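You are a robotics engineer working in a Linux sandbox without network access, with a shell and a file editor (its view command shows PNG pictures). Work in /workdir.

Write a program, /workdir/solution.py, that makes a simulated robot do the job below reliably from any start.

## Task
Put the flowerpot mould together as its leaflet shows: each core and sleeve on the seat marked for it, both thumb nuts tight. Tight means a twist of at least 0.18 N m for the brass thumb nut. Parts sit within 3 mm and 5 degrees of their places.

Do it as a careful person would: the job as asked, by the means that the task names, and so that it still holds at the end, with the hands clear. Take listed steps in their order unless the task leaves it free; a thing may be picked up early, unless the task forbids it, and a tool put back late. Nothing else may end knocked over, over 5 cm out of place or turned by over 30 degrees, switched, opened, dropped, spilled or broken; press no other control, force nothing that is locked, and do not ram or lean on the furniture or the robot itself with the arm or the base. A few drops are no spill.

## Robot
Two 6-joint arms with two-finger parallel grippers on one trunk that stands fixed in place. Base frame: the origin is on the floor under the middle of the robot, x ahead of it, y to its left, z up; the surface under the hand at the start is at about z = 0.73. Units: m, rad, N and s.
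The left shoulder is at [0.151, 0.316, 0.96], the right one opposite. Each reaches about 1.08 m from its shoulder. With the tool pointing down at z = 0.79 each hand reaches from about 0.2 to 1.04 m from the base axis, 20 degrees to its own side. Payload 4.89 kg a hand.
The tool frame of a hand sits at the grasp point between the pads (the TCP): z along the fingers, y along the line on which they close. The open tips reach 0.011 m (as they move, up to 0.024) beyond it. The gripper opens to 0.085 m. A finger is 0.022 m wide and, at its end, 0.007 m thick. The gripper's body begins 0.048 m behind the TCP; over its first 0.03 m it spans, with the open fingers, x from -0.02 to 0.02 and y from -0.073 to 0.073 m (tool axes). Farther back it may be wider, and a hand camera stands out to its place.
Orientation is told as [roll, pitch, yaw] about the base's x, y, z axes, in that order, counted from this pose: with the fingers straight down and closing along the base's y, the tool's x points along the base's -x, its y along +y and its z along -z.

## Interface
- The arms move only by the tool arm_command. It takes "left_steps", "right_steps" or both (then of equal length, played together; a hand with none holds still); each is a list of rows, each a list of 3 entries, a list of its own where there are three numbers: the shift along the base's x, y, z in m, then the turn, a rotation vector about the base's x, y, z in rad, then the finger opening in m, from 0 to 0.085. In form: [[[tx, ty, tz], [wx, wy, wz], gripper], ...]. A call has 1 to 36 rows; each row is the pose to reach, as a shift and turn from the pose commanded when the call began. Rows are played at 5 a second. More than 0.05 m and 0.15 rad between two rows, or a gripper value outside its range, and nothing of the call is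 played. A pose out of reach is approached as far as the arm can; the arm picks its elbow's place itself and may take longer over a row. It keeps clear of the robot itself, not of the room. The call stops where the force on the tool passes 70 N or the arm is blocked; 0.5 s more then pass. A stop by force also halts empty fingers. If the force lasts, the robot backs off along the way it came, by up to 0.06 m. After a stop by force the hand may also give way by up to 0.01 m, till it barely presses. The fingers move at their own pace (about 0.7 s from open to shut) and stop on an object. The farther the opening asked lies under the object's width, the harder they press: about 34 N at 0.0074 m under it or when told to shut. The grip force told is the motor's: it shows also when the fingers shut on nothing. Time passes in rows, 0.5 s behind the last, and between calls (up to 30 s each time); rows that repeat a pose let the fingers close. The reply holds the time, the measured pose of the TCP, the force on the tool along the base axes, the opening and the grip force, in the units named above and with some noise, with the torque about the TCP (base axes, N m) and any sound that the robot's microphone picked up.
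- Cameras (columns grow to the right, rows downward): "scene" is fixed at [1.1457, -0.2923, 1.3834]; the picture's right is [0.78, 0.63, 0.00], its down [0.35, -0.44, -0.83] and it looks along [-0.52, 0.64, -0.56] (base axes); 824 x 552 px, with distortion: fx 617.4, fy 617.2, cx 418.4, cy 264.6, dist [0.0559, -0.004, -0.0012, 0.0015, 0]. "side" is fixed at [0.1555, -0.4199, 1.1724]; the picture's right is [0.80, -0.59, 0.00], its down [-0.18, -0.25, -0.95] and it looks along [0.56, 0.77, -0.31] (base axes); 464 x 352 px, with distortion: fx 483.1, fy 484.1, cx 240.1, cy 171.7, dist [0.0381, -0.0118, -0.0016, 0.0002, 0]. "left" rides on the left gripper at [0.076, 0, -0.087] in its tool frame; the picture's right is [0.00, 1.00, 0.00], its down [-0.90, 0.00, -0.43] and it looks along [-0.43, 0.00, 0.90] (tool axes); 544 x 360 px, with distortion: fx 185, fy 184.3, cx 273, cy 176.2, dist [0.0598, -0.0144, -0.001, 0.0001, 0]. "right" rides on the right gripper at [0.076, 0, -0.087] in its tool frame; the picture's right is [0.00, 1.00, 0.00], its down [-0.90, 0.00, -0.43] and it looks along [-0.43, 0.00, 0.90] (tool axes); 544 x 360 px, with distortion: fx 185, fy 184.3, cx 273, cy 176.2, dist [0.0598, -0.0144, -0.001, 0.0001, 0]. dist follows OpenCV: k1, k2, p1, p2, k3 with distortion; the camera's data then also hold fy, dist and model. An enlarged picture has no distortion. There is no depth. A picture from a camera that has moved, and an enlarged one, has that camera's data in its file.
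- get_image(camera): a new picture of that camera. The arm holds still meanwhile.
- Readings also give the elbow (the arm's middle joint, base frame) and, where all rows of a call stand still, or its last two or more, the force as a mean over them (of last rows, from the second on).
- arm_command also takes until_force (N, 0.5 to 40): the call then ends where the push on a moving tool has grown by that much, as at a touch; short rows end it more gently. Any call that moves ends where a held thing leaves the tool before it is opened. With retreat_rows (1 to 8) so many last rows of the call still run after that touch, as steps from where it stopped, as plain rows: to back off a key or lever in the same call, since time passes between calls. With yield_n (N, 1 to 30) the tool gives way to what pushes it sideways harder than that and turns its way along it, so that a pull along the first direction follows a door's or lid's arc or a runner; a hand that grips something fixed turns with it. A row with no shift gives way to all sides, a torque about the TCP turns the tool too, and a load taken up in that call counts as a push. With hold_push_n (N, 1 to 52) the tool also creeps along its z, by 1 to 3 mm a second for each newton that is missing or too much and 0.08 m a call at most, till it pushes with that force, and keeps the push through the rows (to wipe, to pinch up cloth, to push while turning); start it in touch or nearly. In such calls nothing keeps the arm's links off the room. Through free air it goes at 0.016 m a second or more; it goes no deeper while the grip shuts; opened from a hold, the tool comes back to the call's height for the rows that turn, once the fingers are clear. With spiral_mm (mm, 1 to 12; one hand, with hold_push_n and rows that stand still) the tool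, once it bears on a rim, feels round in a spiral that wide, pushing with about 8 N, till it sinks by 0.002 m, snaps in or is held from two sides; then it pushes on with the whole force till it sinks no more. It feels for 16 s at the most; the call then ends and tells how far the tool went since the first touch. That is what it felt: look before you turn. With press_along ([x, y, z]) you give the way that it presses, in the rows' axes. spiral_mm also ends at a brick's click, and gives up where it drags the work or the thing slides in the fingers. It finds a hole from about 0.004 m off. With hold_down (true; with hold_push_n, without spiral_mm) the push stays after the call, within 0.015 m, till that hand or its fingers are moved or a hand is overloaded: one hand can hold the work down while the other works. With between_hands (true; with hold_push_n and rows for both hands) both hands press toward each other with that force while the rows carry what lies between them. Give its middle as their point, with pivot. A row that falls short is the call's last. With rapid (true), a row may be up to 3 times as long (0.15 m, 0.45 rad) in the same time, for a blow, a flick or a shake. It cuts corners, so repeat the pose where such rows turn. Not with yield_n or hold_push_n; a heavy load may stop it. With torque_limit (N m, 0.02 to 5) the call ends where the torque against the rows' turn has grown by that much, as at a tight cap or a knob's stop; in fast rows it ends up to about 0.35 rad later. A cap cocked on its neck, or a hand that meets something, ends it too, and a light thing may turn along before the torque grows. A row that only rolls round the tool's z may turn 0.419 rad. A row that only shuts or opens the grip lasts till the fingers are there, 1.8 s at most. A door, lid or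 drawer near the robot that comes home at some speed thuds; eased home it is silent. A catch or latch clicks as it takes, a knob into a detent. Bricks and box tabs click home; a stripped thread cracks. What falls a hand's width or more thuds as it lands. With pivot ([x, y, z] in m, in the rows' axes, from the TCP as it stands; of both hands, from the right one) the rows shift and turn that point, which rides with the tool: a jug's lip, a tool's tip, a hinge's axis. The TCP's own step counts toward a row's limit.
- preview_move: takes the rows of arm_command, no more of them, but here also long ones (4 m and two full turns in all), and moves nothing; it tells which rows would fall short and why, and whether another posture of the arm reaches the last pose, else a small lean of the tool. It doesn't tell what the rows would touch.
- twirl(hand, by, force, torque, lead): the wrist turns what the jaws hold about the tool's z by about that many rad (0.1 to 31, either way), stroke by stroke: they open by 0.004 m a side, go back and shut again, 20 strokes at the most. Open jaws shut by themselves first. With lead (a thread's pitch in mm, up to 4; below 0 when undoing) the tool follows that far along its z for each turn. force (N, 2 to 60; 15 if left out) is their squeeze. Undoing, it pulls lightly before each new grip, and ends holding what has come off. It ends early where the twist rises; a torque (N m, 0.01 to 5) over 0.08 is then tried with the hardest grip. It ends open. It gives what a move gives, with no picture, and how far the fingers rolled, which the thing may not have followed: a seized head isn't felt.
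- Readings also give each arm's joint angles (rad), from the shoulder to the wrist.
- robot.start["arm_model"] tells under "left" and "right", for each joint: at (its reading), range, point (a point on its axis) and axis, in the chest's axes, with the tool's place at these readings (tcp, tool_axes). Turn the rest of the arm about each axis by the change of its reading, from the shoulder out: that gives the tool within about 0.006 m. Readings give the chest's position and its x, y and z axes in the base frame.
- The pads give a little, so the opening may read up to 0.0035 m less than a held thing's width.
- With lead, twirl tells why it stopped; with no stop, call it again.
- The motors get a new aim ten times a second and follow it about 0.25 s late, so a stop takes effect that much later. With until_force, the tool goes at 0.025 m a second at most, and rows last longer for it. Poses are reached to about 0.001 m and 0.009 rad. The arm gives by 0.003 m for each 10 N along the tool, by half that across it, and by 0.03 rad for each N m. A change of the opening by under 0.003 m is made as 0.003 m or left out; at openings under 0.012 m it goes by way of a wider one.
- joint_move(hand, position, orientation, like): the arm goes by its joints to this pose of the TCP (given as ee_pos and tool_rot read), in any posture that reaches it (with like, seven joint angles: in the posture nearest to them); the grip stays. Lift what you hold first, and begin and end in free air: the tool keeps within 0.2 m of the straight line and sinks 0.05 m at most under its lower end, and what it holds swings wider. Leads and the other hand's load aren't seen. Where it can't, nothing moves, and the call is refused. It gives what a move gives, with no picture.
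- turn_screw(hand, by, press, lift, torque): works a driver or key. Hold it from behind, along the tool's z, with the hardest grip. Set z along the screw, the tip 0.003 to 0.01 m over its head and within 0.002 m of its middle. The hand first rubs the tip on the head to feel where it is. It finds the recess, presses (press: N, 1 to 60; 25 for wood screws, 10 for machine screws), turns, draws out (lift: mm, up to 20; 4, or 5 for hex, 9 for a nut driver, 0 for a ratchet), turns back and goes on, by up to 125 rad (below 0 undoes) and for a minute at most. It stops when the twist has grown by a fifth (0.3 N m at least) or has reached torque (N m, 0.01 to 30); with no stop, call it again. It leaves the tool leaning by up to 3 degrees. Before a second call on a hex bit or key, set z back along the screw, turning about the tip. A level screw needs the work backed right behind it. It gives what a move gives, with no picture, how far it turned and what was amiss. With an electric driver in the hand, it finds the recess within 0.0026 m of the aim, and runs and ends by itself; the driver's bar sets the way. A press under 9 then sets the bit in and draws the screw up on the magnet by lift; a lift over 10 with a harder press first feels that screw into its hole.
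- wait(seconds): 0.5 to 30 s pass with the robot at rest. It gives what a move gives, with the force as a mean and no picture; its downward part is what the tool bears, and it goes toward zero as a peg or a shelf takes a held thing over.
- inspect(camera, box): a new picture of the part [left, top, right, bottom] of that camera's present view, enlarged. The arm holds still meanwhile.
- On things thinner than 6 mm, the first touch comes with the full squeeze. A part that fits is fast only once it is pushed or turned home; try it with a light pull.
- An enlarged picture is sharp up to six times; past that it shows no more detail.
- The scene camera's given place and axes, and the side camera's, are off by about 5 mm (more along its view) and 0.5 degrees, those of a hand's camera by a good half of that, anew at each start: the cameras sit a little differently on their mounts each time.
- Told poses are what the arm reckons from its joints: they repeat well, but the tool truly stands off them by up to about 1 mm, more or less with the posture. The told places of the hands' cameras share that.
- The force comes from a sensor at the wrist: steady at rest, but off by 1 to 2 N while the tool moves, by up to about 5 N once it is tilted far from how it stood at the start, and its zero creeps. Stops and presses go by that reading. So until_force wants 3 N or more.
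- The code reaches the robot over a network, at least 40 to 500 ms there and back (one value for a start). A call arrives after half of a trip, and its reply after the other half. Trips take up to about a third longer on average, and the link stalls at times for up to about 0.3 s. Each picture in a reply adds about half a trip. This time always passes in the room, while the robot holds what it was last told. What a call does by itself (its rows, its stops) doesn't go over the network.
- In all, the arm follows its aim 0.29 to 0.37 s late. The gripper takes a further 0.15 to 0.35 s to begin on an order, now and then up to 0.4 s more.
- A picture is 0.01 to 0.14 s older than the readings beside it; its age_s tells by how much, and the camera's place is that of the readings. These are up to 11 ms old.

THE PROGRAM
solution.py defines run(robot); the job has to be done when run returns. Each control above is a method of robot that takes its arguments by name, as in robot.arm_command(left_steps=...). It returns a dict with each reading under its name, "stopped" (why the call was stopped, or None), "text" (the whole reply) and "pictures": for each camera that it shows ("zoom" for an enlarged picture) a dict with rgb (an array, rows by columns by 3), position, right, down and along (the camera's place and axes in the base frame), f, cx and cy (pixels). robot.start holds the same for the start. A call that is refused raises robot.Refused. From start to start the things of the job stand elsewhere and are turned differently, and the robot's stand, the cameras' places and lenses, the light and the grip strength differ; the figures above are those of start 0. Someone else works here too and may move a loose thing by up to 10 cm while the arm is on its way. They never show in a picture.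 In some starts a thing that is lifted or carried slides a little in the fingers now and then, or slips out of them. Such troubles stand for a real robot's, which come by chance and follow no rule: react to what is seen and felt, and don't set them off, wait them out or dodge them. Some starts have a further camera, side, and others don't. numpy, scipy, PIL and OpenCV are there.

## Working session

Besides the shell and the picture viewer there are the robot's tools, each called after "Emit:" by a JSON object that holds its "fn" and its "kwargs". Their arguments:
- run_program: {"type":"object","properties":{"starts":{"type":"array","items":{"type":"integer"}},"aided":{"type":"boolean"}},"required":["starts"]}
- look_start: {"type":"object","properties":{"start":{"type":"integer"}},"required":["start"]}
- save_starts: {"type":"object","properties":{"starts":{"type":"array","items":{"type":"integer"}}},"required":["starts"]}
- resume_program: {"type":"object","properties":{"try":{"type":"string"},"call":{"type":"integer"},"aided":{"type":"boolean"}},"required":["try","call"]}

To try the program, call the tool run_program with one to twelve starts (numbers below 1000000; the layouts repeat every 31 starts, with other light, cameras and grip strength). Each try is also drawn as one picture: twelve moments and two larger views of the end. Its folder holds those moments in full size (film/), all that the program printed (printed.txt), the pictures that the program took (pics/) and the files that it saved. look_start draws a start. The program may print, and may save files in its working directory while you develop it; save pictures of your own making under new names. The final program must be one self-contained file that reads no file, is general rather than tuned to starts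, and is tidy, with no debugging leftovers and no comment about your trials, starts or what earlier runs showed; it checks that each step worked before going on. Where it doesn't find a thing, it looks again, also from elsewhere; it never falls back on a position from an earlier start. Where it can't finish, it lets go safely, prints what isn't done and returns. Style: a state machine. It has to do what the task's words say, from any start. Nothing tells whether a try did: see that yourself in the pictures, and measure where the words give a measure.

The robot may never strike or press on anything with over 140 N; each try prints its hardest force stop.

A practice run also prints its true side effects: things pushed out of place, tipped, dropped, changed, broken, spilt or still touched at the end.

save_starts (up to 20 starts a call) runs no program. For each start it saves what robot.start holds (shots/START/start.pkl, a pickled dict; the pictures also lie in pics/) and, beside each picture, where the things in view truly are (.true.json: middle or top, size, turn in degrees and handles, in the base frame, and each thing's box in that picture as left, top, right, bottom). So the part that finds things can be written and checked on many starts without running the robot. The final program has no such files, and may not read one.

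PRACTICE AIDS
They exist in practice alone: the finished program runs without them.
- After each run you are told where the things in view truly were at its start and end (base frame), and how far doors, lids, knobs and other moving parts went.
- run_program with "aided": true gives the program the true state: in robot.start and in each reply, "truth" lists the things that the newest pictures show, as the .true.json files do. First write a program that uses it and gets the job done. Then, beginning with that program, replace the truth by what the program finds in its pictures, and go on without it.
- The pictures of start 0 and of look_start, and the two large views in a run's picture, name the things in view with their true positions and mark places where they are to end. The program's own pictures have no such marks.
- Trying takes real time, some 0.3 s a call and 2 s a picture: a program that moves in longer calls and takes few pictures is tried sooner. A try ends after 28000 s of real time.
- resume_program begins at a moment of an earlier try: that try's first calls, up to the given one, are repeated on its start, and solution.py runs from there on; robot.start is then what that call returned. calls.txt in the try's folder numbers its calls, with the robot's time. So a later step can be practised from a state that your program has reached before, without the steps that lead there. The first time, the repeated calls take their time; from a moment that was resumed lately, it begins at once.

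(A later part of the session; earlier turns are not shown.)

```bash
cd /workdir && ls && wc -l src/* dev/*.py && cat src/10_head.py src/20_view.py
```

```text
dev
pics
runs
shots
solution.py
src
start0
   63 src/10_head.py
  109 src/20_view.py
   81 src/30_plate.py
  219 src/40_parts.py
  168 src/50_room.py
  143 src/60_plan.py
   95 src/70_hand.py
  394 src/80_job.py
    9 dev/a1.py
   10 dev/a2.py
   20 dev/a3.py
   64 dev/ba.py
   43 dev/e1.py
   23 dev/geo.py
   21 dev/lib.py
   48 dev/lib0.py
   10 dev/mont.py
   12 dev/rec.py
   11 dev/sheet.py
   21 dev/t1.py
   34 dev/t2.py
   31 dev/t3.py
   21 dev/t4.py
    8 dev/t5.py
   34 dev/t6.py
   91 dev/tail.py
   11 dev/tr.py
 1794 total
"""Puts the flowerpot mould together with the left arm and its hand camera.

The leaflet's order is kept: cores, sleeves, spacers, clamp bar, thumb nuts, pouring cups.
Lengths are in metres, angles in radians, forces in newtons.
"""
from dataclasses import dataclass, field, replace
from enum import Enum, auto

import cv2
import numpy as np
from scipy.spatial.transform import Rotation

MM = 0.001
UP = np.array([0.0, 0.0, 1.0])


# ---------------------------------------------------------------- geometry

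def turn(vector):
    return Rotation.from_rotvec(vector).as_matrix()


def rot_z(angle):
    c, s = np.cos(angle), np.sin(angle)
    return np.array([[c, -s, 0.0], [s, c, 0.0], [0.0, 0.0, 1.0]])


def wrap(angle, period=2 * np.pi):
    return (angle + period / 2) % period - period / 2


def unit(vectors):
    return vectors / np.maximum(np.linalg.norm(vectors, axis=-1, keepdims=True), 1e-12)


def flat_distance(a, b):
    return float(np.hypot(a[0] - b[0], a[1] - b[1]))


def circle(radius, z=0.0, centre=(0.0, 0.0), count=32):
    """Points of a level circle, each followed by its tangent."""
    a = (np.arange(count) + 0.5) * 2 * np.pi / count
    return np.stack([centre[0] + radius * np.cos(a), centre[1] + radius * np.sin(a),
                     np.full(count, z), -np.sin(a), np.cos(a), 0 * a], 1)


def segment(a, b, count):
    """Points of a straight edge, short of its ends, each followed by its tangent."""
    a, b = np.asarray(a, float), np.asarray(b, float)
    share = ((np.arange(count) + 1) / (count + 1))[:, None]
    return np.hstack([a + share * (b - a), np.tile(unit(b - a), (count, 1))])


def rectangle(centre, half, z, step):
    corners = [(centre[0] + sx * half[0], centre[1] + sy * half[1], z)
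               for sx, sy in ((-1, -1), (1, -1), (1, 1), (-1, 1))]
    return np.vstack([segment(a, b, max(3, int(flat_distance(a, b) / step)))
                      for a, b in zip(corners, corners[1:] + corners[:1])])


def moved(outline, axes, origin):
    return np.hstack([outline[:, :3] @ axes.T + origin, outline[:, 3:] @ axes.T])


# ---------------------------------------------------------------- pictures

class View:
    """A picture and its camera; `mount` is the camera's shift and turn on its bracket."""

    def __init__(self, picture, mount=None):
        self.rgb = cv2.GaussianBlur(picture["rgb"].astype(np.float32), (0, 0), 0.7)
        self.focal = np.array([picture["f"], picture.get("fy", picture["f"])])
        self.middle = np.array([picture["cx"], picture["cy"]])
        self.dist = picture.get("dist")
        u, _, v = np.linalg.svd(np.array([picture[k] for k in ("right", "down", "along")]))
        self.told = np.array(picture["position"], float), u @ v
        self.remount(np.zeros(6) if mount is None else mount)

    def remount(self, mount):
        position, axes = self.told
        self.position = position + axes.T @ mount[:3]
        self.axes = turn(mount[3:]) @ axes

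    def project(self, points):
        local = (np.asarray(points, float) - self.position) @ self.axes.T
        xy = local[..., :2] / np.maximum(local[..., 2:], 1e-3)
        if self.dist is not None:
            k1, k2, p1, p2 = self.dist[:4]
            x, y = xy[..., 0], xy[..., 1]
            r2 = np.minimum(x * x + y * y, 4.0)
            k = 1 + k1 * r2 + k2 * r2 * r2
            xy = np.stack([x * k + 2 * p1 * x * y + p2 * (r2 + 2 * x * x),
                           y * k + p1 * (r2 + 2 * y * y) + 2 * p2 * x * y], -1)
        return xy * self.focal + self.middle

    def pixel_size(self, point):
        return max(float((np.asarray(point) - self.position) @ self.axes[2]), 0.02) / self.focal[0]

    def inside(self, pixels, border=0.0):
        size = np.array(self.rgb.shape[1::-1]) - 1
        return np.all((pixels >= border) & (pixels <= size - border), -1)

    def sample(self, pixels, how=cv2.INTER_LINEAR):
        grid = pixels.reshape(len(pixels), -1, 2).astype(np.float32)
        found = cv2.remap(self.rgb, grid[..., 0], grid[..., 1], how, borderMode=cv2.BORDER_REPLICATE)
        return found.reshape(pixels.shape[:-1] + (3,))

    def colours(self, points):
        return self.sample(self.project(points))

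    def ground(self, centre, half, step):
        """The level square round `centre` as seen from straight above, and its points."""
        ticks = np.arange(-round(half / step), round(half / step) + 1) * step
        x, y = np.meshgrid(ticks, ticks, indexing="ij")
        points = np.stack([x, y, 0 * x], -1) + centre
        pixels = self.project(points)
        return self.sample(pixels), points, self.inside(pixels)

    def edges(self, outline, reach):
        """The strongest colour step within `reach` of each outline point: pixel, normal, found."""
        pixels = self.project(outline[:, :3])
        along = unit(self.project(outline[:, :3] + 1e-4 * outline[:, 3:]) - pixels)
        normal = np.stack([-along[:, 1], along[:, 0]], 1)
        reach = max(reach / self.pixel_size(outline[:, :3].mean(0)), 2.0)
        steps = np.arange(-np.ceil(2 * reach) - 2, np.ceil(2 * reach) + 3) * 0.5
        probes = (pixels[:, None, None] + steps[None, :, None, None] * normal[:, None, None]
                  + np.array([-1.0, 0.0, 1.0])[None, None, :, None] * along[:, None, None])
        profile = self.sample(probes, cv2.INTER_CUBIC).mean(2)
        slope = np.linalg.norm(profile[:, 2:] - profile[:, :-2], axis=2)
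        steps = steps[2:-2]
        before, here, after = slope[:, :-2], slope[:, 1:-1], slope[:, 2:]
        level = profile[:, 2:-2].mean(2)
        peak = (here >= before) & (here >= after) & (here > 1.5 + 0.02 * level)
        best = np.argmax(peak * here / (level + 40) * np.exp(-0.5 * (steps / reach) ** 2), 1)
        row = np.arange(len(outline))
        a, b, c = before[row, best], here[row, best], after[row, best]
        offset = steps[best] + 0.5 * np.clip(0.5 * (a - c) / np.minimum(a - 2 * b + c, -1e-6), -1, 1)
        hits = pixels + offset[:, None] * normal
        return hits, normal, peak[row, best] & self.inside(hits, 2.5)


def solve(residuals, start, scale, stiffness, rounds=4):
    """Robust Gauss-Newton; `stiffness` ties each unknown to zero change, per unit of residual."""
    x = np.array(start, float)
    tie = np.diag(np.broadcast_to(np.asarray(stiffness, float), x.shape) ** 2)
    for _ in range(rounds):
        r = residuals(x)
        slopes = np.stack([(residuals(x + 1e-6 * e) - r) / 1e-6 for e in np.eye(len(x))], 1)
        weighted = slopes / (1 + (r / scale) ** 2)[:, None]
        x -= np.linalg.solve(weighted.T @ slopes + tie, weighted.T @ r + tie @ (x - start))
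    return x


def misses(view, outline, edges):
    hits, normal, found = edges
    return np.sum((view.project(outline[found, :3]) - hits[found]) * normal[found], 1)


def fit(view, outline_at, start, reaches, stiffness=1.0):
    """Moves an outline onto the picture's edges; gives its unknowns and which points lie on one."""
    x = np.array(start, float)
    for reach in reaches:
        outline = outline_at(x)
        pixel = view.pixel_size(outline[:, :3].mean(0))
        edges = view.edges(outline, reach)
        if edges[2].sum() < 2 * len(x):
            return x, np.zeros(len(outline), bool)
        x = solve(lambda y: misses(view, outline_at(y), edges), x, max(0.2 * reach / pixel, 0.4), stiffness)
    on_edge = edges[2].copy()
    on_edge[edges[2]] = np.abs(misses(view, outline_at(x), edges)) < max(0.3 * MM / pixel, 0.8)
    return x, on_edge
```

```bash
cd /workdir && cat src/30_plate.py src/40_parts.py
```

```text
# ---------------------------------------------------------------- the base plate
# Its frame: origin in the middle seat on the top face, y along the seats, the labels toward -x.

TABLE_GUESS = 0.73
PLATE_HEIGHT = 0.014
PLATE_MIDDLE, PLATE_HALF = (-0.002, 0.0), (0.032, 0.092)
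SEAT_PITCH = 0.043
LABEL_X, LABEL_HALF = -0.027, (0.005, 0.0195)
STUD_Y, STUD_HEIGHT = 0.078, 0.0505
SEATS = (SEAT_PITCH, 0.0, -SEAT_PITCH)
LABEL_COLOURS = ((200, 170, 40), (170, 50, 50), (45, 75, 150))
PLATE_OUTLINE = np.vstack(
    [rectangle(PLATE_MIDDLE, PLATE_HALF, 0.0, 4 * MM)]
    + [rectangle((LABEL_X, y), LABEL_HALF, 0.0, 3 * MM) for y in SEATS]
    + [circle(radius * MM, centre=(0.0, y), count=20) for y, radius in zip(SEATS, (4.0, 5.0, 6.0))])


def plate_outline(pose):
    return moved(PLATE_OUTLINE, rot_z(pose[3]), pose[:3])


def tinted(rgb):
    """Brightness and stressed colour differences, for matching under any light."""
    log = np.log(rgb + 15.0)
    return np.stack([0.6 * log.mean(-1), log[..., 0] - log[..., 1],
                     0.5 * (log[..., 0] + log[..., 1]) - log[..., 2]], -1).astype(np.float32)


def plate_sketch(yaw, step):
    """How the plate looks from above, and which pixels of that count."""
    ticks = np.arange(-round(0.108 / step), round(0.108 / step) + 1) * step
    local = np.stack(np.meshgrid(ticks, ticks, indexing="ij"), -1) @ rot_z(yaw)[:2, :2]
    beyond = np.max(np.abs(local - PLATE_MIDDLE) - PLATE_HALF, -1)
    sketch = np.where(beyond[..., None] < 0, (165, 168, 172), (55, 72, 62)).astype(np.float32)
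    for y, colour, radius in zip(SEATS, LABEL_COLOURS, (4 * MM, 5 * MM, 6 * MM)):
        sketch[np.all(np.abs(local - (LABEL_X, y)) < LABEL_HALF, -1)] = colour
        sketch[np.linalg.norm(local - (0.0, y), axis=-1) < radius] = 90
    sketch, used = tinted(cv2.GaussianBlur(sketch, (0, 0), 0.7)), beyond < 6 * MM
    return (sketch - sketch[used].mean(0)) * used[..., None], used.astype(np.float32)


def match_plate(view, centre, reach, yaws, step):
    """The plate's pose within `reach` of `centre` that matches best, and how well (up to 1)."""
    image, points, _ = view.ground(centre, reach + 0.108, step)
    image = tinted(image)
    best = (None, -1.0)
    for yaw in yaws:
        sketch, used = plate_sketch(yaw, step)
        spread = cv2.matchTemplate((image ** 2).sum(-1), used, cv2.TM_CCORR) - sum(
            cv2.matchTemplate(image[..., k].copy(), used, cv2.TM_CCORR) ** 2 for k in range(3)) / used.sum()
        score = cv2.matchTemplate(image, sketch, cv2.TM_CCORR) / np.sqrt(
            np.maximum(spread, 1.0) * (sketch ** 2).sum())
        i, j = np.unravel_index(np.argmax(score), score.shape)
        if score[i, j] > best[1]:
            best = (np.append(points[i + len(used) // 2, j + len(used) // 2], yaw), float(score[i, j]))
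    return best


def measure_plate(view, guess):
    """The plate's pose as this one view has it, and the share of its outline that is borne out."""
    pose, _ = match_plate(view, guess[:3], 0.025, [guess[3]], 1 * MM)
    pose, on_edge = fit(view, plate_outline, pose, np.array([3, 2.2, 1.5, 1, 0.8]) * MM, (20, 20, 20, 2))
    return pose, on_edge.mean()


def calibrate(views, poses):
    """The camera's mount and the plate's pose that agree with all views, and the median miss."""
    edges = [view.edges(plate_outline(pose), 1 * MM) for view, pose in zip(views, poses)]

    def residuals(x):
        outline = plate_outline(x[6:])
        for view in views:
            view.remount(x[:6])
        return np.concatenate([misses(view, outline, found) for view, found in zip(views, edges)])

    x = np.append(np.zeros(6), np.median(poses, 0))
    for scale in (8.0, 2.0, 0.6):
        x = solve(residuals, x, scale, [100] * 3 + [50] * 3 + [1] * 4)
    return x[:6], x[6:], float(np.median(np.abs(residuals(x))))


# ---------------------------------------------------------------- the parts
# A part's frame: origin in the middle of the face that it rests on, z up along its axis.

@dataclass(frozen=True, eq=False)
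class Kind:
    name: str
    profile: np.ndarray      # (radius, height) of the outside, from the bottom up
    bore: float              # radius of the opening in the top face
    tint: tuple              # ranges of log(red / green) and log(green / blue) of the top face
    tips: float              # height at which the fingertips hold it

    @property
    def radius(self):
        return self.profile[:, 0].max()

    @property
    def height(self):
        return self.profile[-1, 1]

    @property
    def peg(self):
        return -self.profile[0, 1]


def kind(name, profile, bore, tint, tips):
    return Kind(name, np.array(profile) * MM, bore * MM, tint, tips * MM)


def core(name, peg, flange, top, height):
    return kind(name, [(peg, -9), (peg, 0), (flange, 0), (flange, 7), (flange - 1, 8), (flange - 2.2, 8),
                       (top + 0.9, height - 1), (top, height)], 0, YELLOW, 1.5)


def tube(name, radius, height, bore, tint, tips):
    return kind(name, [(radius, 0), (radius, height)], bore, tint, tips)


YELLOW, RED, BLUE = ((-0.1, 0.45), (0.45, 3)), ((0.45, 3), (-0.4, 0.5)), ((-3, -0.15), (-3, -0.25))
GREY, BLACK = ((-0.2, 0.2), (-0.25, 0.25)), ((-0.25, 0.2), (-0.4, 0.2))
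CORES = (core("small core", 4, 9, 4.6, 19), core("medium core", 5, 11, 5.85, 22),
         core("large core", 6, 13, 7.05, 25))
SLEEVES = (tube("yellow sleeve", 15, 34, 2.95, YELLOW, 12), tube("red sleeve", 17, 34, 2.95, RED, 12),
           tube("blue sleeve", 19, 34, 2.95, BLUE, 12))
SPACER = tube("spacer", 8, 34, 4.4, GREY, 12)
NUT = kind("thumb nut", [(7, 0), (7, 5), (13, 5), (13, 14)], 3.25, YELLOW, 4.5)
CUP = kind("pouring cup", [(5, -9), (5, 0), (9, 0), (9, 14)], 7.35, GREY, 3)
BAR = tube("clamp bar", 18, 10, 5.1, BLACK, 2)
BAR_HALF = (0.091, 0.018)
BAR_HOLES = ((-STUD_Y, 3.4 * MM), (STUD_Y, 3.4 * MM)) + tuple((y, BAR.bore) for y in SEATS)


@dataclass(eq=False)
class Part:
    kind: Kind
    origin: np.ndarray
    axes: np.ndarray = field(default_factory=lambda: np.eye(3))
    support: float = 0.0     # share of its outline that the picture bore out

    def at(self, height):
        return self.origin + height * self.axes[:, 2]

    @property
    def yaw(self):
        return float(np.arctan2(self.axes[1, 0], self.axes[0, 0]))

    @property
    def tilt(self):
        return float(np.arccos(np.clip(self.axes[2, 2], -1, 1)))


def top_outline(sort):
    rims = [circle(sort.profile[-1, 0], sort.height, count=40)]
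    return np.vstack(rims + [circle(sort.bore, sort.height, count=28)] * bool(sort.bore))


def round_outline(sort, eye, with_peg=False):
    """The rims and flanks of a turned part that can be seen from `eye`, in the part's frame."""
    radii, heights = sort.profile.T
    lower = [circle(sort.radius, h, count=40) for r, h in sort.profile[:-1] if r == sort.radius]
    if with_peg and sort.peg:
        lower.append(circle(radii[0] - 0.8 * MM, heights[0], count=20))
    toward, away = np.arctan2(eye[1], eye[0]), np.hypot(eye[0], eye[1])
    for (r0, h0), (r1, h1) in zip(sort.profile[:-1], sort.profile[1:]):
        if h1 - h0 > 5 * MM and (h0 >= 0 or with_peg):
            cosine = (r0 + (r1 - r0) / (h1 - h0) * (eye[2] - h0)) / max(away, 1e-6)
            for a in toward + np.arccos(cosine) * np.array([-1, 1]) if abs(cosine) < 0.9 else ():
                lower.append(segment((r0 * np.cos(a), r0 * np.sin(a), h0), (r1 * np.cos(a), r1 * np.sin(a), h1),
                                     int((h1 - h0) / (2.5 * MM))))
    lower = np.vstack(lower)
    rays = lower[:, None, :3] + unit(eye - lower[:, :3])[:, None] * (np.arange(1, 40) * MM)[:, None]
    depth = np.interp(rays[..., 2], heights, radii, 0, 0) - np.hypot(rays[..., 0], rays[..., 1])
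    lower = lower[depth.max(1) < 0.05 * MM]
    return np.vstack([top_outline(sort), lower]) if eye[2] > sort.height else lower


def bar_outline(eye):
    """The bar's holes, and on each side the top edge or, if that side shows, the bottom edge."""
    pieces = [circle(radius, BAR.height, (x, 0.0), 16) for x, radius in BAR_HOLES]
    for axis, count in ((0, 10), (1, 36)):
        for sign in (-1, 1):
            ends = np.zeros((2, 3))
            ends[:, axis] = sign * BAR_HALF[axis]
            ends[:, 1 - axis] = -BAR_HALF[1 - axis], BAR_HALF[1 - axis]
            ends[:, 2] = 0.0 if sign * eye[axis] > BAR_HALF[axis] else BAR.height
            pieces.append(segment(*ends, count))
    return np.vstack(pieces)


def outline_of(part, view, with_peg=False):
    eye = part.axes.T @ (view.position - part.origin)
    return bar_outline(eye) if part.kind is BAR else round_outline(part.kind, eye, with_peg)


def refine(view, part, local, reaches, stiffness):
    """Fits a part's shift and its turn about its top face, starting from where it is thought to be."""
    pivot = np.array([0.0, 0.0, part.kind.height])

    def pose(x):
        axes = turn(x[3:]) @ part.axes
        return axes, part.at(part.kind.height) + x[:3] - axes @ pivot

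    x, on_edge = fit(view, lambda y: moved(local, *pose(y)), np.zeros(6), np.array(reaches) * MM, stiffness)
    axes, origin = pose(x)
    return Part(part.kind, origin, axes, float(on_edge.mean()))


FREE, FIXED = 10.0, 1e7
STANDING = (FREE, FREE, FIXED, FIXED, FIXED, FIXED)


def has_tint(colour, tint):
    red, green, blue = np.log(colour + 8.0)
    return tint[0][0] < red - green < tint[0][1] and tint[1][0] < green - blue < tint[1][1]


def face_matches(view, part):
    """Whether the top face has the part's colour, is even, and is brighter than its opening."""
    sort = part.kind
    ring = circle((sort.profile[-1, 0] + sort.bore) / 2, sort.height)
    face = view.colours(moved(ring, part.axes, part.origin)[:, :3])
    hole = view.colours(moved(circle(0.5 * sort.bore, sort.height), part.axes, part.origin)[:, :3])
    colour = np.median(face, 0)
    even = np.percentile(np.linalg.norm(tinted(face) - tinted(colour), axis=1), 75) < 0.4
    hollow = not sort.bore or np.percentile(hole.sum(1), 30) < (0.9 if sort is CUP else 0.7) * colour.sum()
    return has_tint(colour, sort.tint) and even and hollow


def peaks(score, least, apart, count):
    """Indices of the best local maxima."""
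    tops = np.argwhere((score >= cv2.dilate(score, np.ones((2 * apart + 1,) * 2))) & (score > least))
    return [tuple(t) for t in tops[np.argsort(-score[tuple(tops.T)])][:count]]


def edge_field(image):
    """The edges' direction at each pixel as a doubled angle, of length 1 where there is a clear edge."""
    log = np.log(image + 25.0)
    slope = cv2.Sobel(log, -1, 0, 1) + 1j * cv2.Sobel(log, -1, 1, 0)
    doubled = (slope ** 2).sum(-1)
    return doubled / (np.abs(doubled) + 0.08)


def outline_score(edges, outline, step):
    """For each pixel: how well an outline centred there runs along the edges (up to 1)."""
    half = int(np.abs(outline[:, :2]).max() / step) + 2
    kernel = np.zeros((2 * half + 1,) * 2, complex)
    cells = np.round(outline[:, :2] / step).astype(int) + half
    np.add.at(kernel, tuple(cells.T), -(outline[:, 3] + 1j * outline[:, 4]) ** 2 / len(outline))
    return sum(cv2.filter2D(pick(edges).astype(np.float32), -1, pick(kernel).astype(np.float32),
                            borderType=cv2.BORDER_CONSTANT) for pick in (np.real, np.imag))


def find_round(view, sort, centre, reach):
    """The upright parts of one kind that rest at the height of `centre`, within `reach` of it."""
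    top = np.asarray(centre) + sort.height * UP
    step = max(view.pixel_size(top), sort.profile[-1, 0] / 16)
    image, points, seen = view.ground(top, reach + sort.radius + 2 * step, step)
    outline = top_outline(sort)
    score = outline_score(edge_field(image) * seen, outline, step)
    found = []
    for cell in peaks(score, 0.4, 3, 8):
        part = Part(sort, points[cell] - sort.height * UP)
        part = refine(view, part, outline, (1.2 + step / MM, 0.8, 0.6), STANDING)
        if (part.support > 0.62 and np.abs(part.origin - centre).max() < reach and face_matches(view, part)
                and all(flat_distance(part.origin, other.origin) > sort.radius for other in found)):
            found.append(part)
    return found


def find_bar(view, centre, reach, yaws=np.arange(60) * np.pi / 60):
    """The bar, if it lies at the height of `centre` within `reach` of it."""
    step = 1.5 * MM
    image, points, seen = view.ground(np.asarray(centre) + BAR.height * UP, reach + BAR_HALF[0], step)
    edges = edge_field(image) * seen
    outline = bar_outline(UP)
    scores = np.array([outline_score(edges, moved(outline, rot_z(yaw), 0), step) for yaw in yaws])
    best = None
    for cell in peaks(scores.max(0), 0.15, 3, 6):
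        part = Part(BAR, points[cell] - BAR.height * UP, rot_z(yaws[np.argmax(scores[:, cell[0], cell[1]])]))
        part = refine(view, part, outline_of(part, view), (4, 3, 2, 1.2, 0.8), STANDING[:5] + (1.0,))
        face = moved(rectangle((0, 0), (0.085, 0.012), BAR.height, 8 * MM), part.axes, part.origin)[:, :3]
        if (part.support > (best.support if best else 0.55) and np.abs(part.origin - centre).max() < reach
                and has_tint(np.median(view.colours(face), 0), BAR.tint)):
            best = part
    return [best] if best else []


def find(view, sort, centre, reach):
    return find_bar(view, centre, reach) if sort is BAR else find_round(view, sort, centre, reach)



def confirm(view, part):
    """A standing part measured anew within a few millimetres of its known place; None if it isn't there."""
    if part.kind is BAR:
        seen = refine(view, part, outline_of(part, view), (3, 2, 1.2, 0.8), STANDING[:5] + (1.0,))
    else:
        seen = refine(view, part, top_outline(part.kind), (3, 2, 1.2, 0.6), STANDING)
    return seen if seen.support > 0.55 else None
```

```bash
cd /workdir && cat src/50_room.py src/60_plan.py
```

```text
# ---------------------------------------------------------------- the arm and what it must not touch
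# A pose is (x, y, z, roll, lean, yaw) of the left hand's grasp point; a positive lean lifts the camera.

SHOULDER = np.array([0.06, 0.42, 0.96])
UPPER_ARM, FOREARM = 0.425, 0.392
WRIST_BEHIND, WRIST_LINK, WRIST_ASIDE = 0.242, 0.1, 0.134
CAMERA = np.array([0.076, 0.0, -0.087])
CAMERA_PITCH = 0.446
WIDE_OPEN = 0.085
PAD_HALF = 0.011
FINGERS_DOWN = np.diag([-1.0, 1.0, -1.0])


def tool_axes(pose):
    return Rotation.from_euler("xyz", np.asarray(pose)[..., 3:]).as_matrix() @ FINGERS_DOWN


def raised(pose, by):
    return pose + np.array([0.0, 0.0, by, 0.0, 0.0, 0.0])


def posture(poses):
    """For each pose: balls (centre, radius) round the wrist's housings, and whether the joints allow it."""
    axes = tool_axes(poses)
    back = -axes[..., 2]
    wrist = poses[:, :3] + WRIST_BEHIND * back
    x, y, z = (wrist - SHOULDER).T
    span = np.sqrt(np.maximum(x * x + y * y - WRIST_ASIDE ** 2, 1e-6))
    heading = np.arctan2(y, x) + np.arctan2(WRIST_ASIDE, span)
    ahead = np.stack([np.cos(heading), np.sin(heading), 0 * heading], 1)
    pitch = np.arctan2(np.sum(back * ahead, 1), back[:, 2])
    link = ahead * np.cos(pitch)[:, None] - UP * np.sin(pitch)[:, None]
    stretch = np.hypot(span - WRIST_LINK * np.cos(pitch), z + WRIST_LINK * np.sin(pitch))
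    expected = poses[:, 5] - heading
    twist = np.arctan2(np.sum(np.cross(axes[..., 0], link) * back, 1), -np.sum(axes[..., 0] * link, 1))
    allowed = ((np.abs(expected + wrap(twist - expected)) < 2.9) & (np.abs(poses[:, 5] - 0.13) < 2.6)
               & (stretch > 0.17) & (stretch < UPPER_ARM + FOREARM - 0.02))
    knuckle = wrist - WRIST_LINK * link
    centres = np.stack([wrist, knuckle, knuckle + 0.147 * np.cross(UP, ahead)], 1)
    return centres, np.array([0.06, 0.055, 0.05]), allowed


def finger_reach(opening):
    """How far the fingertips stand out beyond the grasp point."""
    return np.sqrt(0.0573 ** 2 - (opening / 2 - 0.0051) ** 2) - 0.0327


def hand_shape(opening):
    """Balls (x, y, z, radius) in the tool's frame that trace the fingers, the body and the camera."""
    inner, tip = opening / 2, finger_reach(opening)
    contour = np.array([(0.02, 0.0, -0.048), (0.02, 0.015, -0.048), (PAD_HALF, inner, tip - 0.0375),
                        (PAD_HALF, inner, tip), (PAD_HALF, inner + 0.007, tip),
                        (PAD_HALF, inner + 0.014, tip - 0.006), (0.0135, inner + 0.032, tip - 0.04),
                        (0.02, 0.064 + 0.1 * opening, -0.062 - 0.3 * opening)])
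    trace = np.vstack([np.linspace(a, b, int(np.linalg.norm(b - a) / 0.007) + 1, endpoint=False)
                       for a, b in zip(contour[:-1], contour[1:])] + [contour[-1:]])
    balls = [(across * x, side * y, z, 0.0)
             for x, y, z in trace for side in (-1, 1) for across in (-1, -0.33, 0.33, 1)]
    balls += [(0.0, 0.0, z, 0.042) for z in np.arange(-0.09, -0.21, -0.03)]
    balls += [(-0.045, y, z, 0.015) for y in (-0.008, 0.008) for z in (-0.092, -0.117)]
    balls += [(0.055, 0.0, -0.103, 0.02), (0.074, 0.0, -0.103, 0.02), (0.086, 0.0, -0.097, 0.02)]
    return np.array(balls)


def part_points(part):
    sort = part.kind
    if sort is BAR:
        points = np.vstack([rectangle((0, 0), BAR_HALF, z, 6 * MM) for z in (0.0, sort.height)])
    else:
        points = np.vstack([circle(radius, z, count=12) for radius, z in sort.profile])
    return points[:, :3] @ part.axes.T + part.origin


def part_block(part):
    """An upright block round a part: (x, y, yaw, half length, half width, rounding, top)."""
    sort, top = part.kind, part_points(part)[:, 2].max()
    if sort is BAR:
        return (*part.origin[:2], part.yaw, *BAR_HALF, 0.0, top)
    x, y, _ = part.axes[:, 2] * (sort.height + sort.peg) / 2
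    return (*part.at((sort.height - sort.peg) / 2)[:2], np.arctan2(y, x), np.hypot(x, y), 0.0, sort.radius, top)


def beside(block, points):
    """The level distance of points from a block's side, negative inside."""
    x, y, yaw, length, width, rounding, _ = block
    x, y = points[..., 0] - x, points[..., 1] - y
    along = np.abs(x * np.cos(yaw) + y * np.sin(yaw)) - length
    across = np.abs(y * np.cos(yaw) - x * np.sin(yaw)) - width
    outside = np.sqrt(np.maximum(along, 0) ** 2 + np.maximum(across, 0) ** 2)
    return outside + np.minimum(np.maximum(along, across), 0) - rounding


def overlap(a, b):
    """Whether two parts would take up the same room on the table."""
    a, b = (b, a) if b.kind is BAR else (a, b)
    return beside(part_block(a), b.at(b.kind.height / 2)) < b.kind.radius - 3 * MM


# The fixed things of the workplace in the plate's frame: (x, y, half length, half width, rounding, top).
CORE_RACK = (0.035, 0.144, 0.074, 0.022, 0.0, -0.001)
CUP_RACK = (0.035, -0.151, 0.074, 0.020, 0.0, -0.001)
PLATE = (*PLATE_MIDDLE, *PLATE_HALF, 0.0, 0.0)
TABLE = (0.0, 0.0, 1.0, 1.0, 0.0, -PLATE_HEIGHT)
SUPPORTS = (CORE_RACK, CUP_RACK, PLATE, TABLE)
STUDS = tuple((0.0, y, 0.0, 0.0, 0.003, STUD_HEIGHT) for y in (-STUD_Y, STUD_Y))
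OTHER_KIT = ((0.0465, -0.37, 0.0625, 0.1, 0.0, 0.102), (0.194, -0.374, 0.032, 0.1, 0.0, 0.125),
             (0.103, -0.359, 0.133, 0.1, 0.0, 0.008))
WALL_Y = 0.265
LEAFLET_SLOPE = 0.55         # from the upright, away from the robot


class Room:
    """What is known of the workplace: the plate, the leaflet's foot, and the parts."""

    def __init__(self, plate):
        self.origin, self.yaw = plate[:3], plate[3]
        self.axes = rot_z(self.yaw)
        self.table = self.origin[2] - PLATE_HEIGHT
        self.leaflet = (0.22, 0.0)       # x = first + second * y, in the plate's frame
        self.parts = []

    def point(self, x, y, z=0.0):
        return self.origin + self.axes @ (x, y, z)

    def local(self, points):
        return (points - self.origin) @ self.axes

    def support(self, point):
        """The rack, plate or table under a point."""
        x, y, _ = self.local(point)
        return next((s for s in SUPPORTS if abs(x - s[0]) < s[2] and abs(y - s[1]) < s[3]), TABLE)

    def distance(self, points, without=None, floor=0.0, headroom=0.0):
        """From each point to the nearest thing that stands out above `floor`.

        All but the wall and the leaflet count as larger by `headroom`.
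        """
        x, y, z = np.moveaxis(self.local(points), -1, 0)
        before = (self.leaflet[0] + self.leaflet[1] * y - x) / np.hypot(1.0, self.leaflet[1])
        least = np.minimum(WALL_Y - y, before * np.cos(LEAFLET_SLOPE) + (z + PLATE_HEIGHT) * np.sin(LEAFLET_SLOPE))
        blocks = [(*self.point(x, y)[:2], self.yaw, *size, self.origin[2] + top)
                  for x, y, *size, top in SUPPORTS + STUDS + OTHER_KIT]
        for block in blocks + [part_block(part) for part in self.parts if part is not without]:
            if block[-1] > floor + 2 * MM:
                least = np.minimum(least, np.maximum(beside(block, points), points[..., 2] - block[-1]) - headroom)
        return least

    def clearance(self, poses, shape, **options):
        """For each pose: the gap between the robot and the room, negative where it can't be taken."""
        centres, radii, allowed = posture(poses)
        points = poses[:, None, :3] + shape[:, :3] @ tool_axes(poses).transpose(0, 2, 1)
        gaps = self.distance(np.concatenate([points, centres], 1), **options) - np.append(shape[:, 3], radii)
        return np.where(allowed, gaps.min(1), -1.0)


def measure_leaflet(view, room):
    """The line along which the pale leaflet stands on the table, as Room keeps it; None if it doesn't show."""
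    offsets, slopes = np.meshgrid(np.arange(0.19, 0.36, 2 * MM), np.arange(-0.3, 0.31, 0.02), indexing="ij")
    y = np.linspace(-0.12, 0.12, 25)
    x = offsets[..., None] + slopes[..., None] * y
    before, behind = (view.colours(np.stack(np.broadcast_arrays(x + shift, y, -PLATE_HEIGHT), -1) @ room.axes.T
                                   + room.origin)[..., 2] for shift in (-3 * MM, 3 * MM))
    step = np.log((behind + 10) / (before + 10))
    score = np.median(step, -1) + 0.2 * step.mean(-1)
    best = np.unravel_index(np.argmax(score), score.shape)
    return (offsets[best], slopes[best]) if score[best] > 0.2 else None


# ---------------------------------------------------------------- planning
# A grip is a part as it lies in the tool's frame.

LEANS = (0.0, 0.1, -0.1, 0.18, -0.18, 0.26, -0.26, 0.34, -0.34, 0.45, -0.45, 0.6, -0.6, 0.72, 0.84)
YAWS = np.arange(-9, 11) * np.pi / 12
GRIP_PLAY = (0.016, 0.009)       # how much wider than a part the fingers come down over it
RELEASE_PLAY = 0.008
LEAST_GAP, GOOD_GAP = 2.5 * MM, 10 * MM
HEADROOM = 0.012


def in_tool(part, pose):
    axes = tool_axes(pose)
    return replace(part, origin=axes.T @ (part.origin - pose[:3]), axes=axes.T @ part.axes)


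def in_base(grip, pose):
    axes = tool_axes(pose)
    return replace(grip, origin=axes @ grip.origin + pose[:3], axes=axes @ grip.axes)


def upright_grip(sort, lean, offset=0.0):
    """A standing part between the fingertips, nearer to their lower corner the more the hand leans."""
    axes = tool_axes([0, 0, 0, 0, lean, 0]).T
    corner = -np.clip(0.03 * lean, -6 * MM, 6 * MM)
    height = sort.tips + (PAD_HALF - abs(corner)) * abs(np.sin(lean))
    return Part(sort, (corner, 0.0, finger_reach(2 * sort.radius)) - axes @ (offset, 0.0, height), axes)


def standing_poses(grip, origin, yaw):
    """The poses that stand a gripped part on `origin`; the bar lies along `yaw`, round parts anyhow."""
    roll, lean, own_yaw = Rotation.from_matrix(grip.axes.T @ FINGERS_DOWN).as_euler("xyz")
    yaws = own_yaw + yaw + np.arange(-2, 3) * np.pi if grip.kind is BAR else yaw + YAWS
    poses = np.array([(0.0, 0.0, 0.0, roll, lean, each) for each in yaws])
    poses[:, :3] = origin - tool_axes(poses) @ grip.origin
    return poses


def tightness(gaps):
    """The cost of a narrow gap; endless where it is too narrow."""
    return np.where(gaps < LEAST_GAP, np.inf, 3 * np.maximum(1 - gaps / GOOD_GAP, 0) ** 2)


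def plan_setting(room, grip, origin, yaw, now, without=None):
    """The best pose for standing a gripped part on `origin`, and its cost."""
    poses = standing_poses(grip, origin, yaw)
    shape = hand_shape(2 * grip.kind.radius + RELEASE_PLAY)
    costs = (tightness(room.clearance(poses, shape, without=without, floor=origin[2]))
             + 0.05 * np.abs(poses[:, 5] - now[5]) + 0.3 * np.abs(np.cos(poses[:, 5] - room.yaw)))
    return poses[np.argmin(costs)], costs.min()


def fits_seat(grip):
    """Whether a part can go on its seat in this grip; a nut has to lie along the tool to be turned."""
    if grip.kind is NUT:
        return grip.axes[2, 2] < -np.cos(0.06)
    return grip.kind is not BAR or abs(grip.origin @ grip.axes[:, 0]) < 0.035


def plan_grasp(room, part, seat, now):
    """The best pose and opening for taking a part, or None; grips that suit its seat come first."""
    sort, best, least = part.kind, None, np.inf
    offsets = (0.0, 0.025, -0.025, 0.05, -0.05, 0.065, -0.065) if sort is BAR else (0.0,)
    for lean in LEANS:
        for offset in offsets:
            grip = upright_grip(sort, lean, offset)
            cost = 2 * abs(lean) + 15 * abs(offset)
            if cost >= least:
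                continue
            setting = plan_setting(room, grip, seat, room.yaw + np.pi / 2, now, part)[1] if fits_seat(grip) else np.inf
            cost += setting if sort.peg else min(setting, 3.0)
            poses = standing_poses(grip, part.origin, part.yaw if sort is BAR else room.yaw)
            for narrow, play in enumerate(GRIP_PLAY):
                opening = 2 * sort.radius + play
                costs = (cost + 0.5 * narrow + 0.05 * np.abs(poses[:, 5] - now[5]) + tightness(
                    room.clearance(poses, hand_shape(opening), without=part, floor=part.origin[2])))
                if costs.min() < least:
                    best, least = (poses[np.argmin(costs)], opening), costs.min()
    return best


def plan_parking(room, grip, now):
    """A pose that stands a gripped part on a free spot of the table, or None."""
    yaws = np.arange(6) * np.pi / 6 if grip.kind is BAR else [room.yaw]
    spots = [Part(grip.kind, room.point(x, y, -PLATE_HEIGHT), rot_z(yaw))
             for x in np.arange(-0.16, 0.2, 0.02) for y in np.arange(-0.12, 0.09, 0.02) for yaw in yaws]
    free = room.distance(np.array([part_points(spot) for spot in spots]), floor=room.table).min(1)
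    costs = [flat_distance(spot.origin, now) - 10 * min(gap, 0.045) for spot, gap in zip(spots, free)]
    for k in np.argsort(costs)[:40]:
        pose, cost = plan_setting(room, grip, spots[k].origin, spots[k].yaw, now)
        if free[k] > GOOD_GAP and cost < 1.0:
            return pose
    return None


def viewing_pose(point, distance, lean, yaw, above=0.3):
    """The pose that has a point `above` rad over the middle of the picture, clear of the fingers."""
    sight = np.array([np.sin(above - CAMERA_PITCH), 0.0, np.cos(above - CAMERA_PITCH)])
    pose = np.array([0.0, 0.0, 0.0, 0.0, lean, yaw])
    pose[:3] = point - tool_axes(pose) @ (CAMERA + distance * sight)
    return pose


def plan_look(room, point, distance, now, choice=0):
    """A clear pose for looking steeply down on a point; each `choice` looks from another side."""
    sides = []
    for yaw in room.yaw + np.array([-np.pi / 2, 0.0, np.pi / 2, 2.6]):
        poses = np.array([viewing_pose(point, distance * more, lean, yaw)
                          for more in (1.0, 1.3) for lean in (0.1, 0.3, -0.1, 0.5, -0.3)])
        clear = np.flatnonzero(room.clearance(poses, hand_shape(WIDE_OPEN)) > GOOD_GAP)
        if len(clear):
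            sides.append((0.15 * clear[0] + 0.15 * abs(yaw - now[5]), poses[clear[0]]))
    sides.sort(key=lambda side: side[0])
    return sides[choice % len(sides)][1] if sides else None


def poses_between(a, b, step, turn_step):
    """Evenly spaced poses after `a`, up to `b`."""
    count = int(max(np.linalg.norm((b - a)[:3]) / step, np.abs((b - a)[3:]).sum() / turn_step)) + 1
    return a + (b - a) * (np.arange(1, count + 1) / count)[:, None]


def plan_route(room, start, goal, shape):
    """The corners of the lowest clear way: straight if it can be, else up, across and down."""
    def is_clear(corners):
        poses = np.vstack([poses_between(a, b, 0.015, 0.1) for a, b in zip(corners[:-1], corners[1:])])
        return room.clearance(np.vstack([corners[0], poses]), shape, headroom=HEADROOM).min() > needed

    def with_turn(position, turned):
        return np.append(position[:3], turned[3:])

    needed = min(LEAST_GAP, *(room.clearance(np.array([start, goal]), shape, floor=np.inf) - 1 * MM))
    if is_clear([start, goal]):
        return [goal]
    for height in np.arange(max(start[2], goal[2]), room.table + 0.4, 0.015):
        a, b = raised(start, height - start[2]), raised(goal, height - goal[2])
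        hub = np.append(room.point(0.03, -0.02)[:2], height)
        for vias in ([], [with_turn(b, a)], [with_turn(a, b)], [with_turn(hub, a), with_turn(hub, b)]):
            if is_clear([a, *vias, b]):
                return [a, *vias, b, goal]
    return None
```

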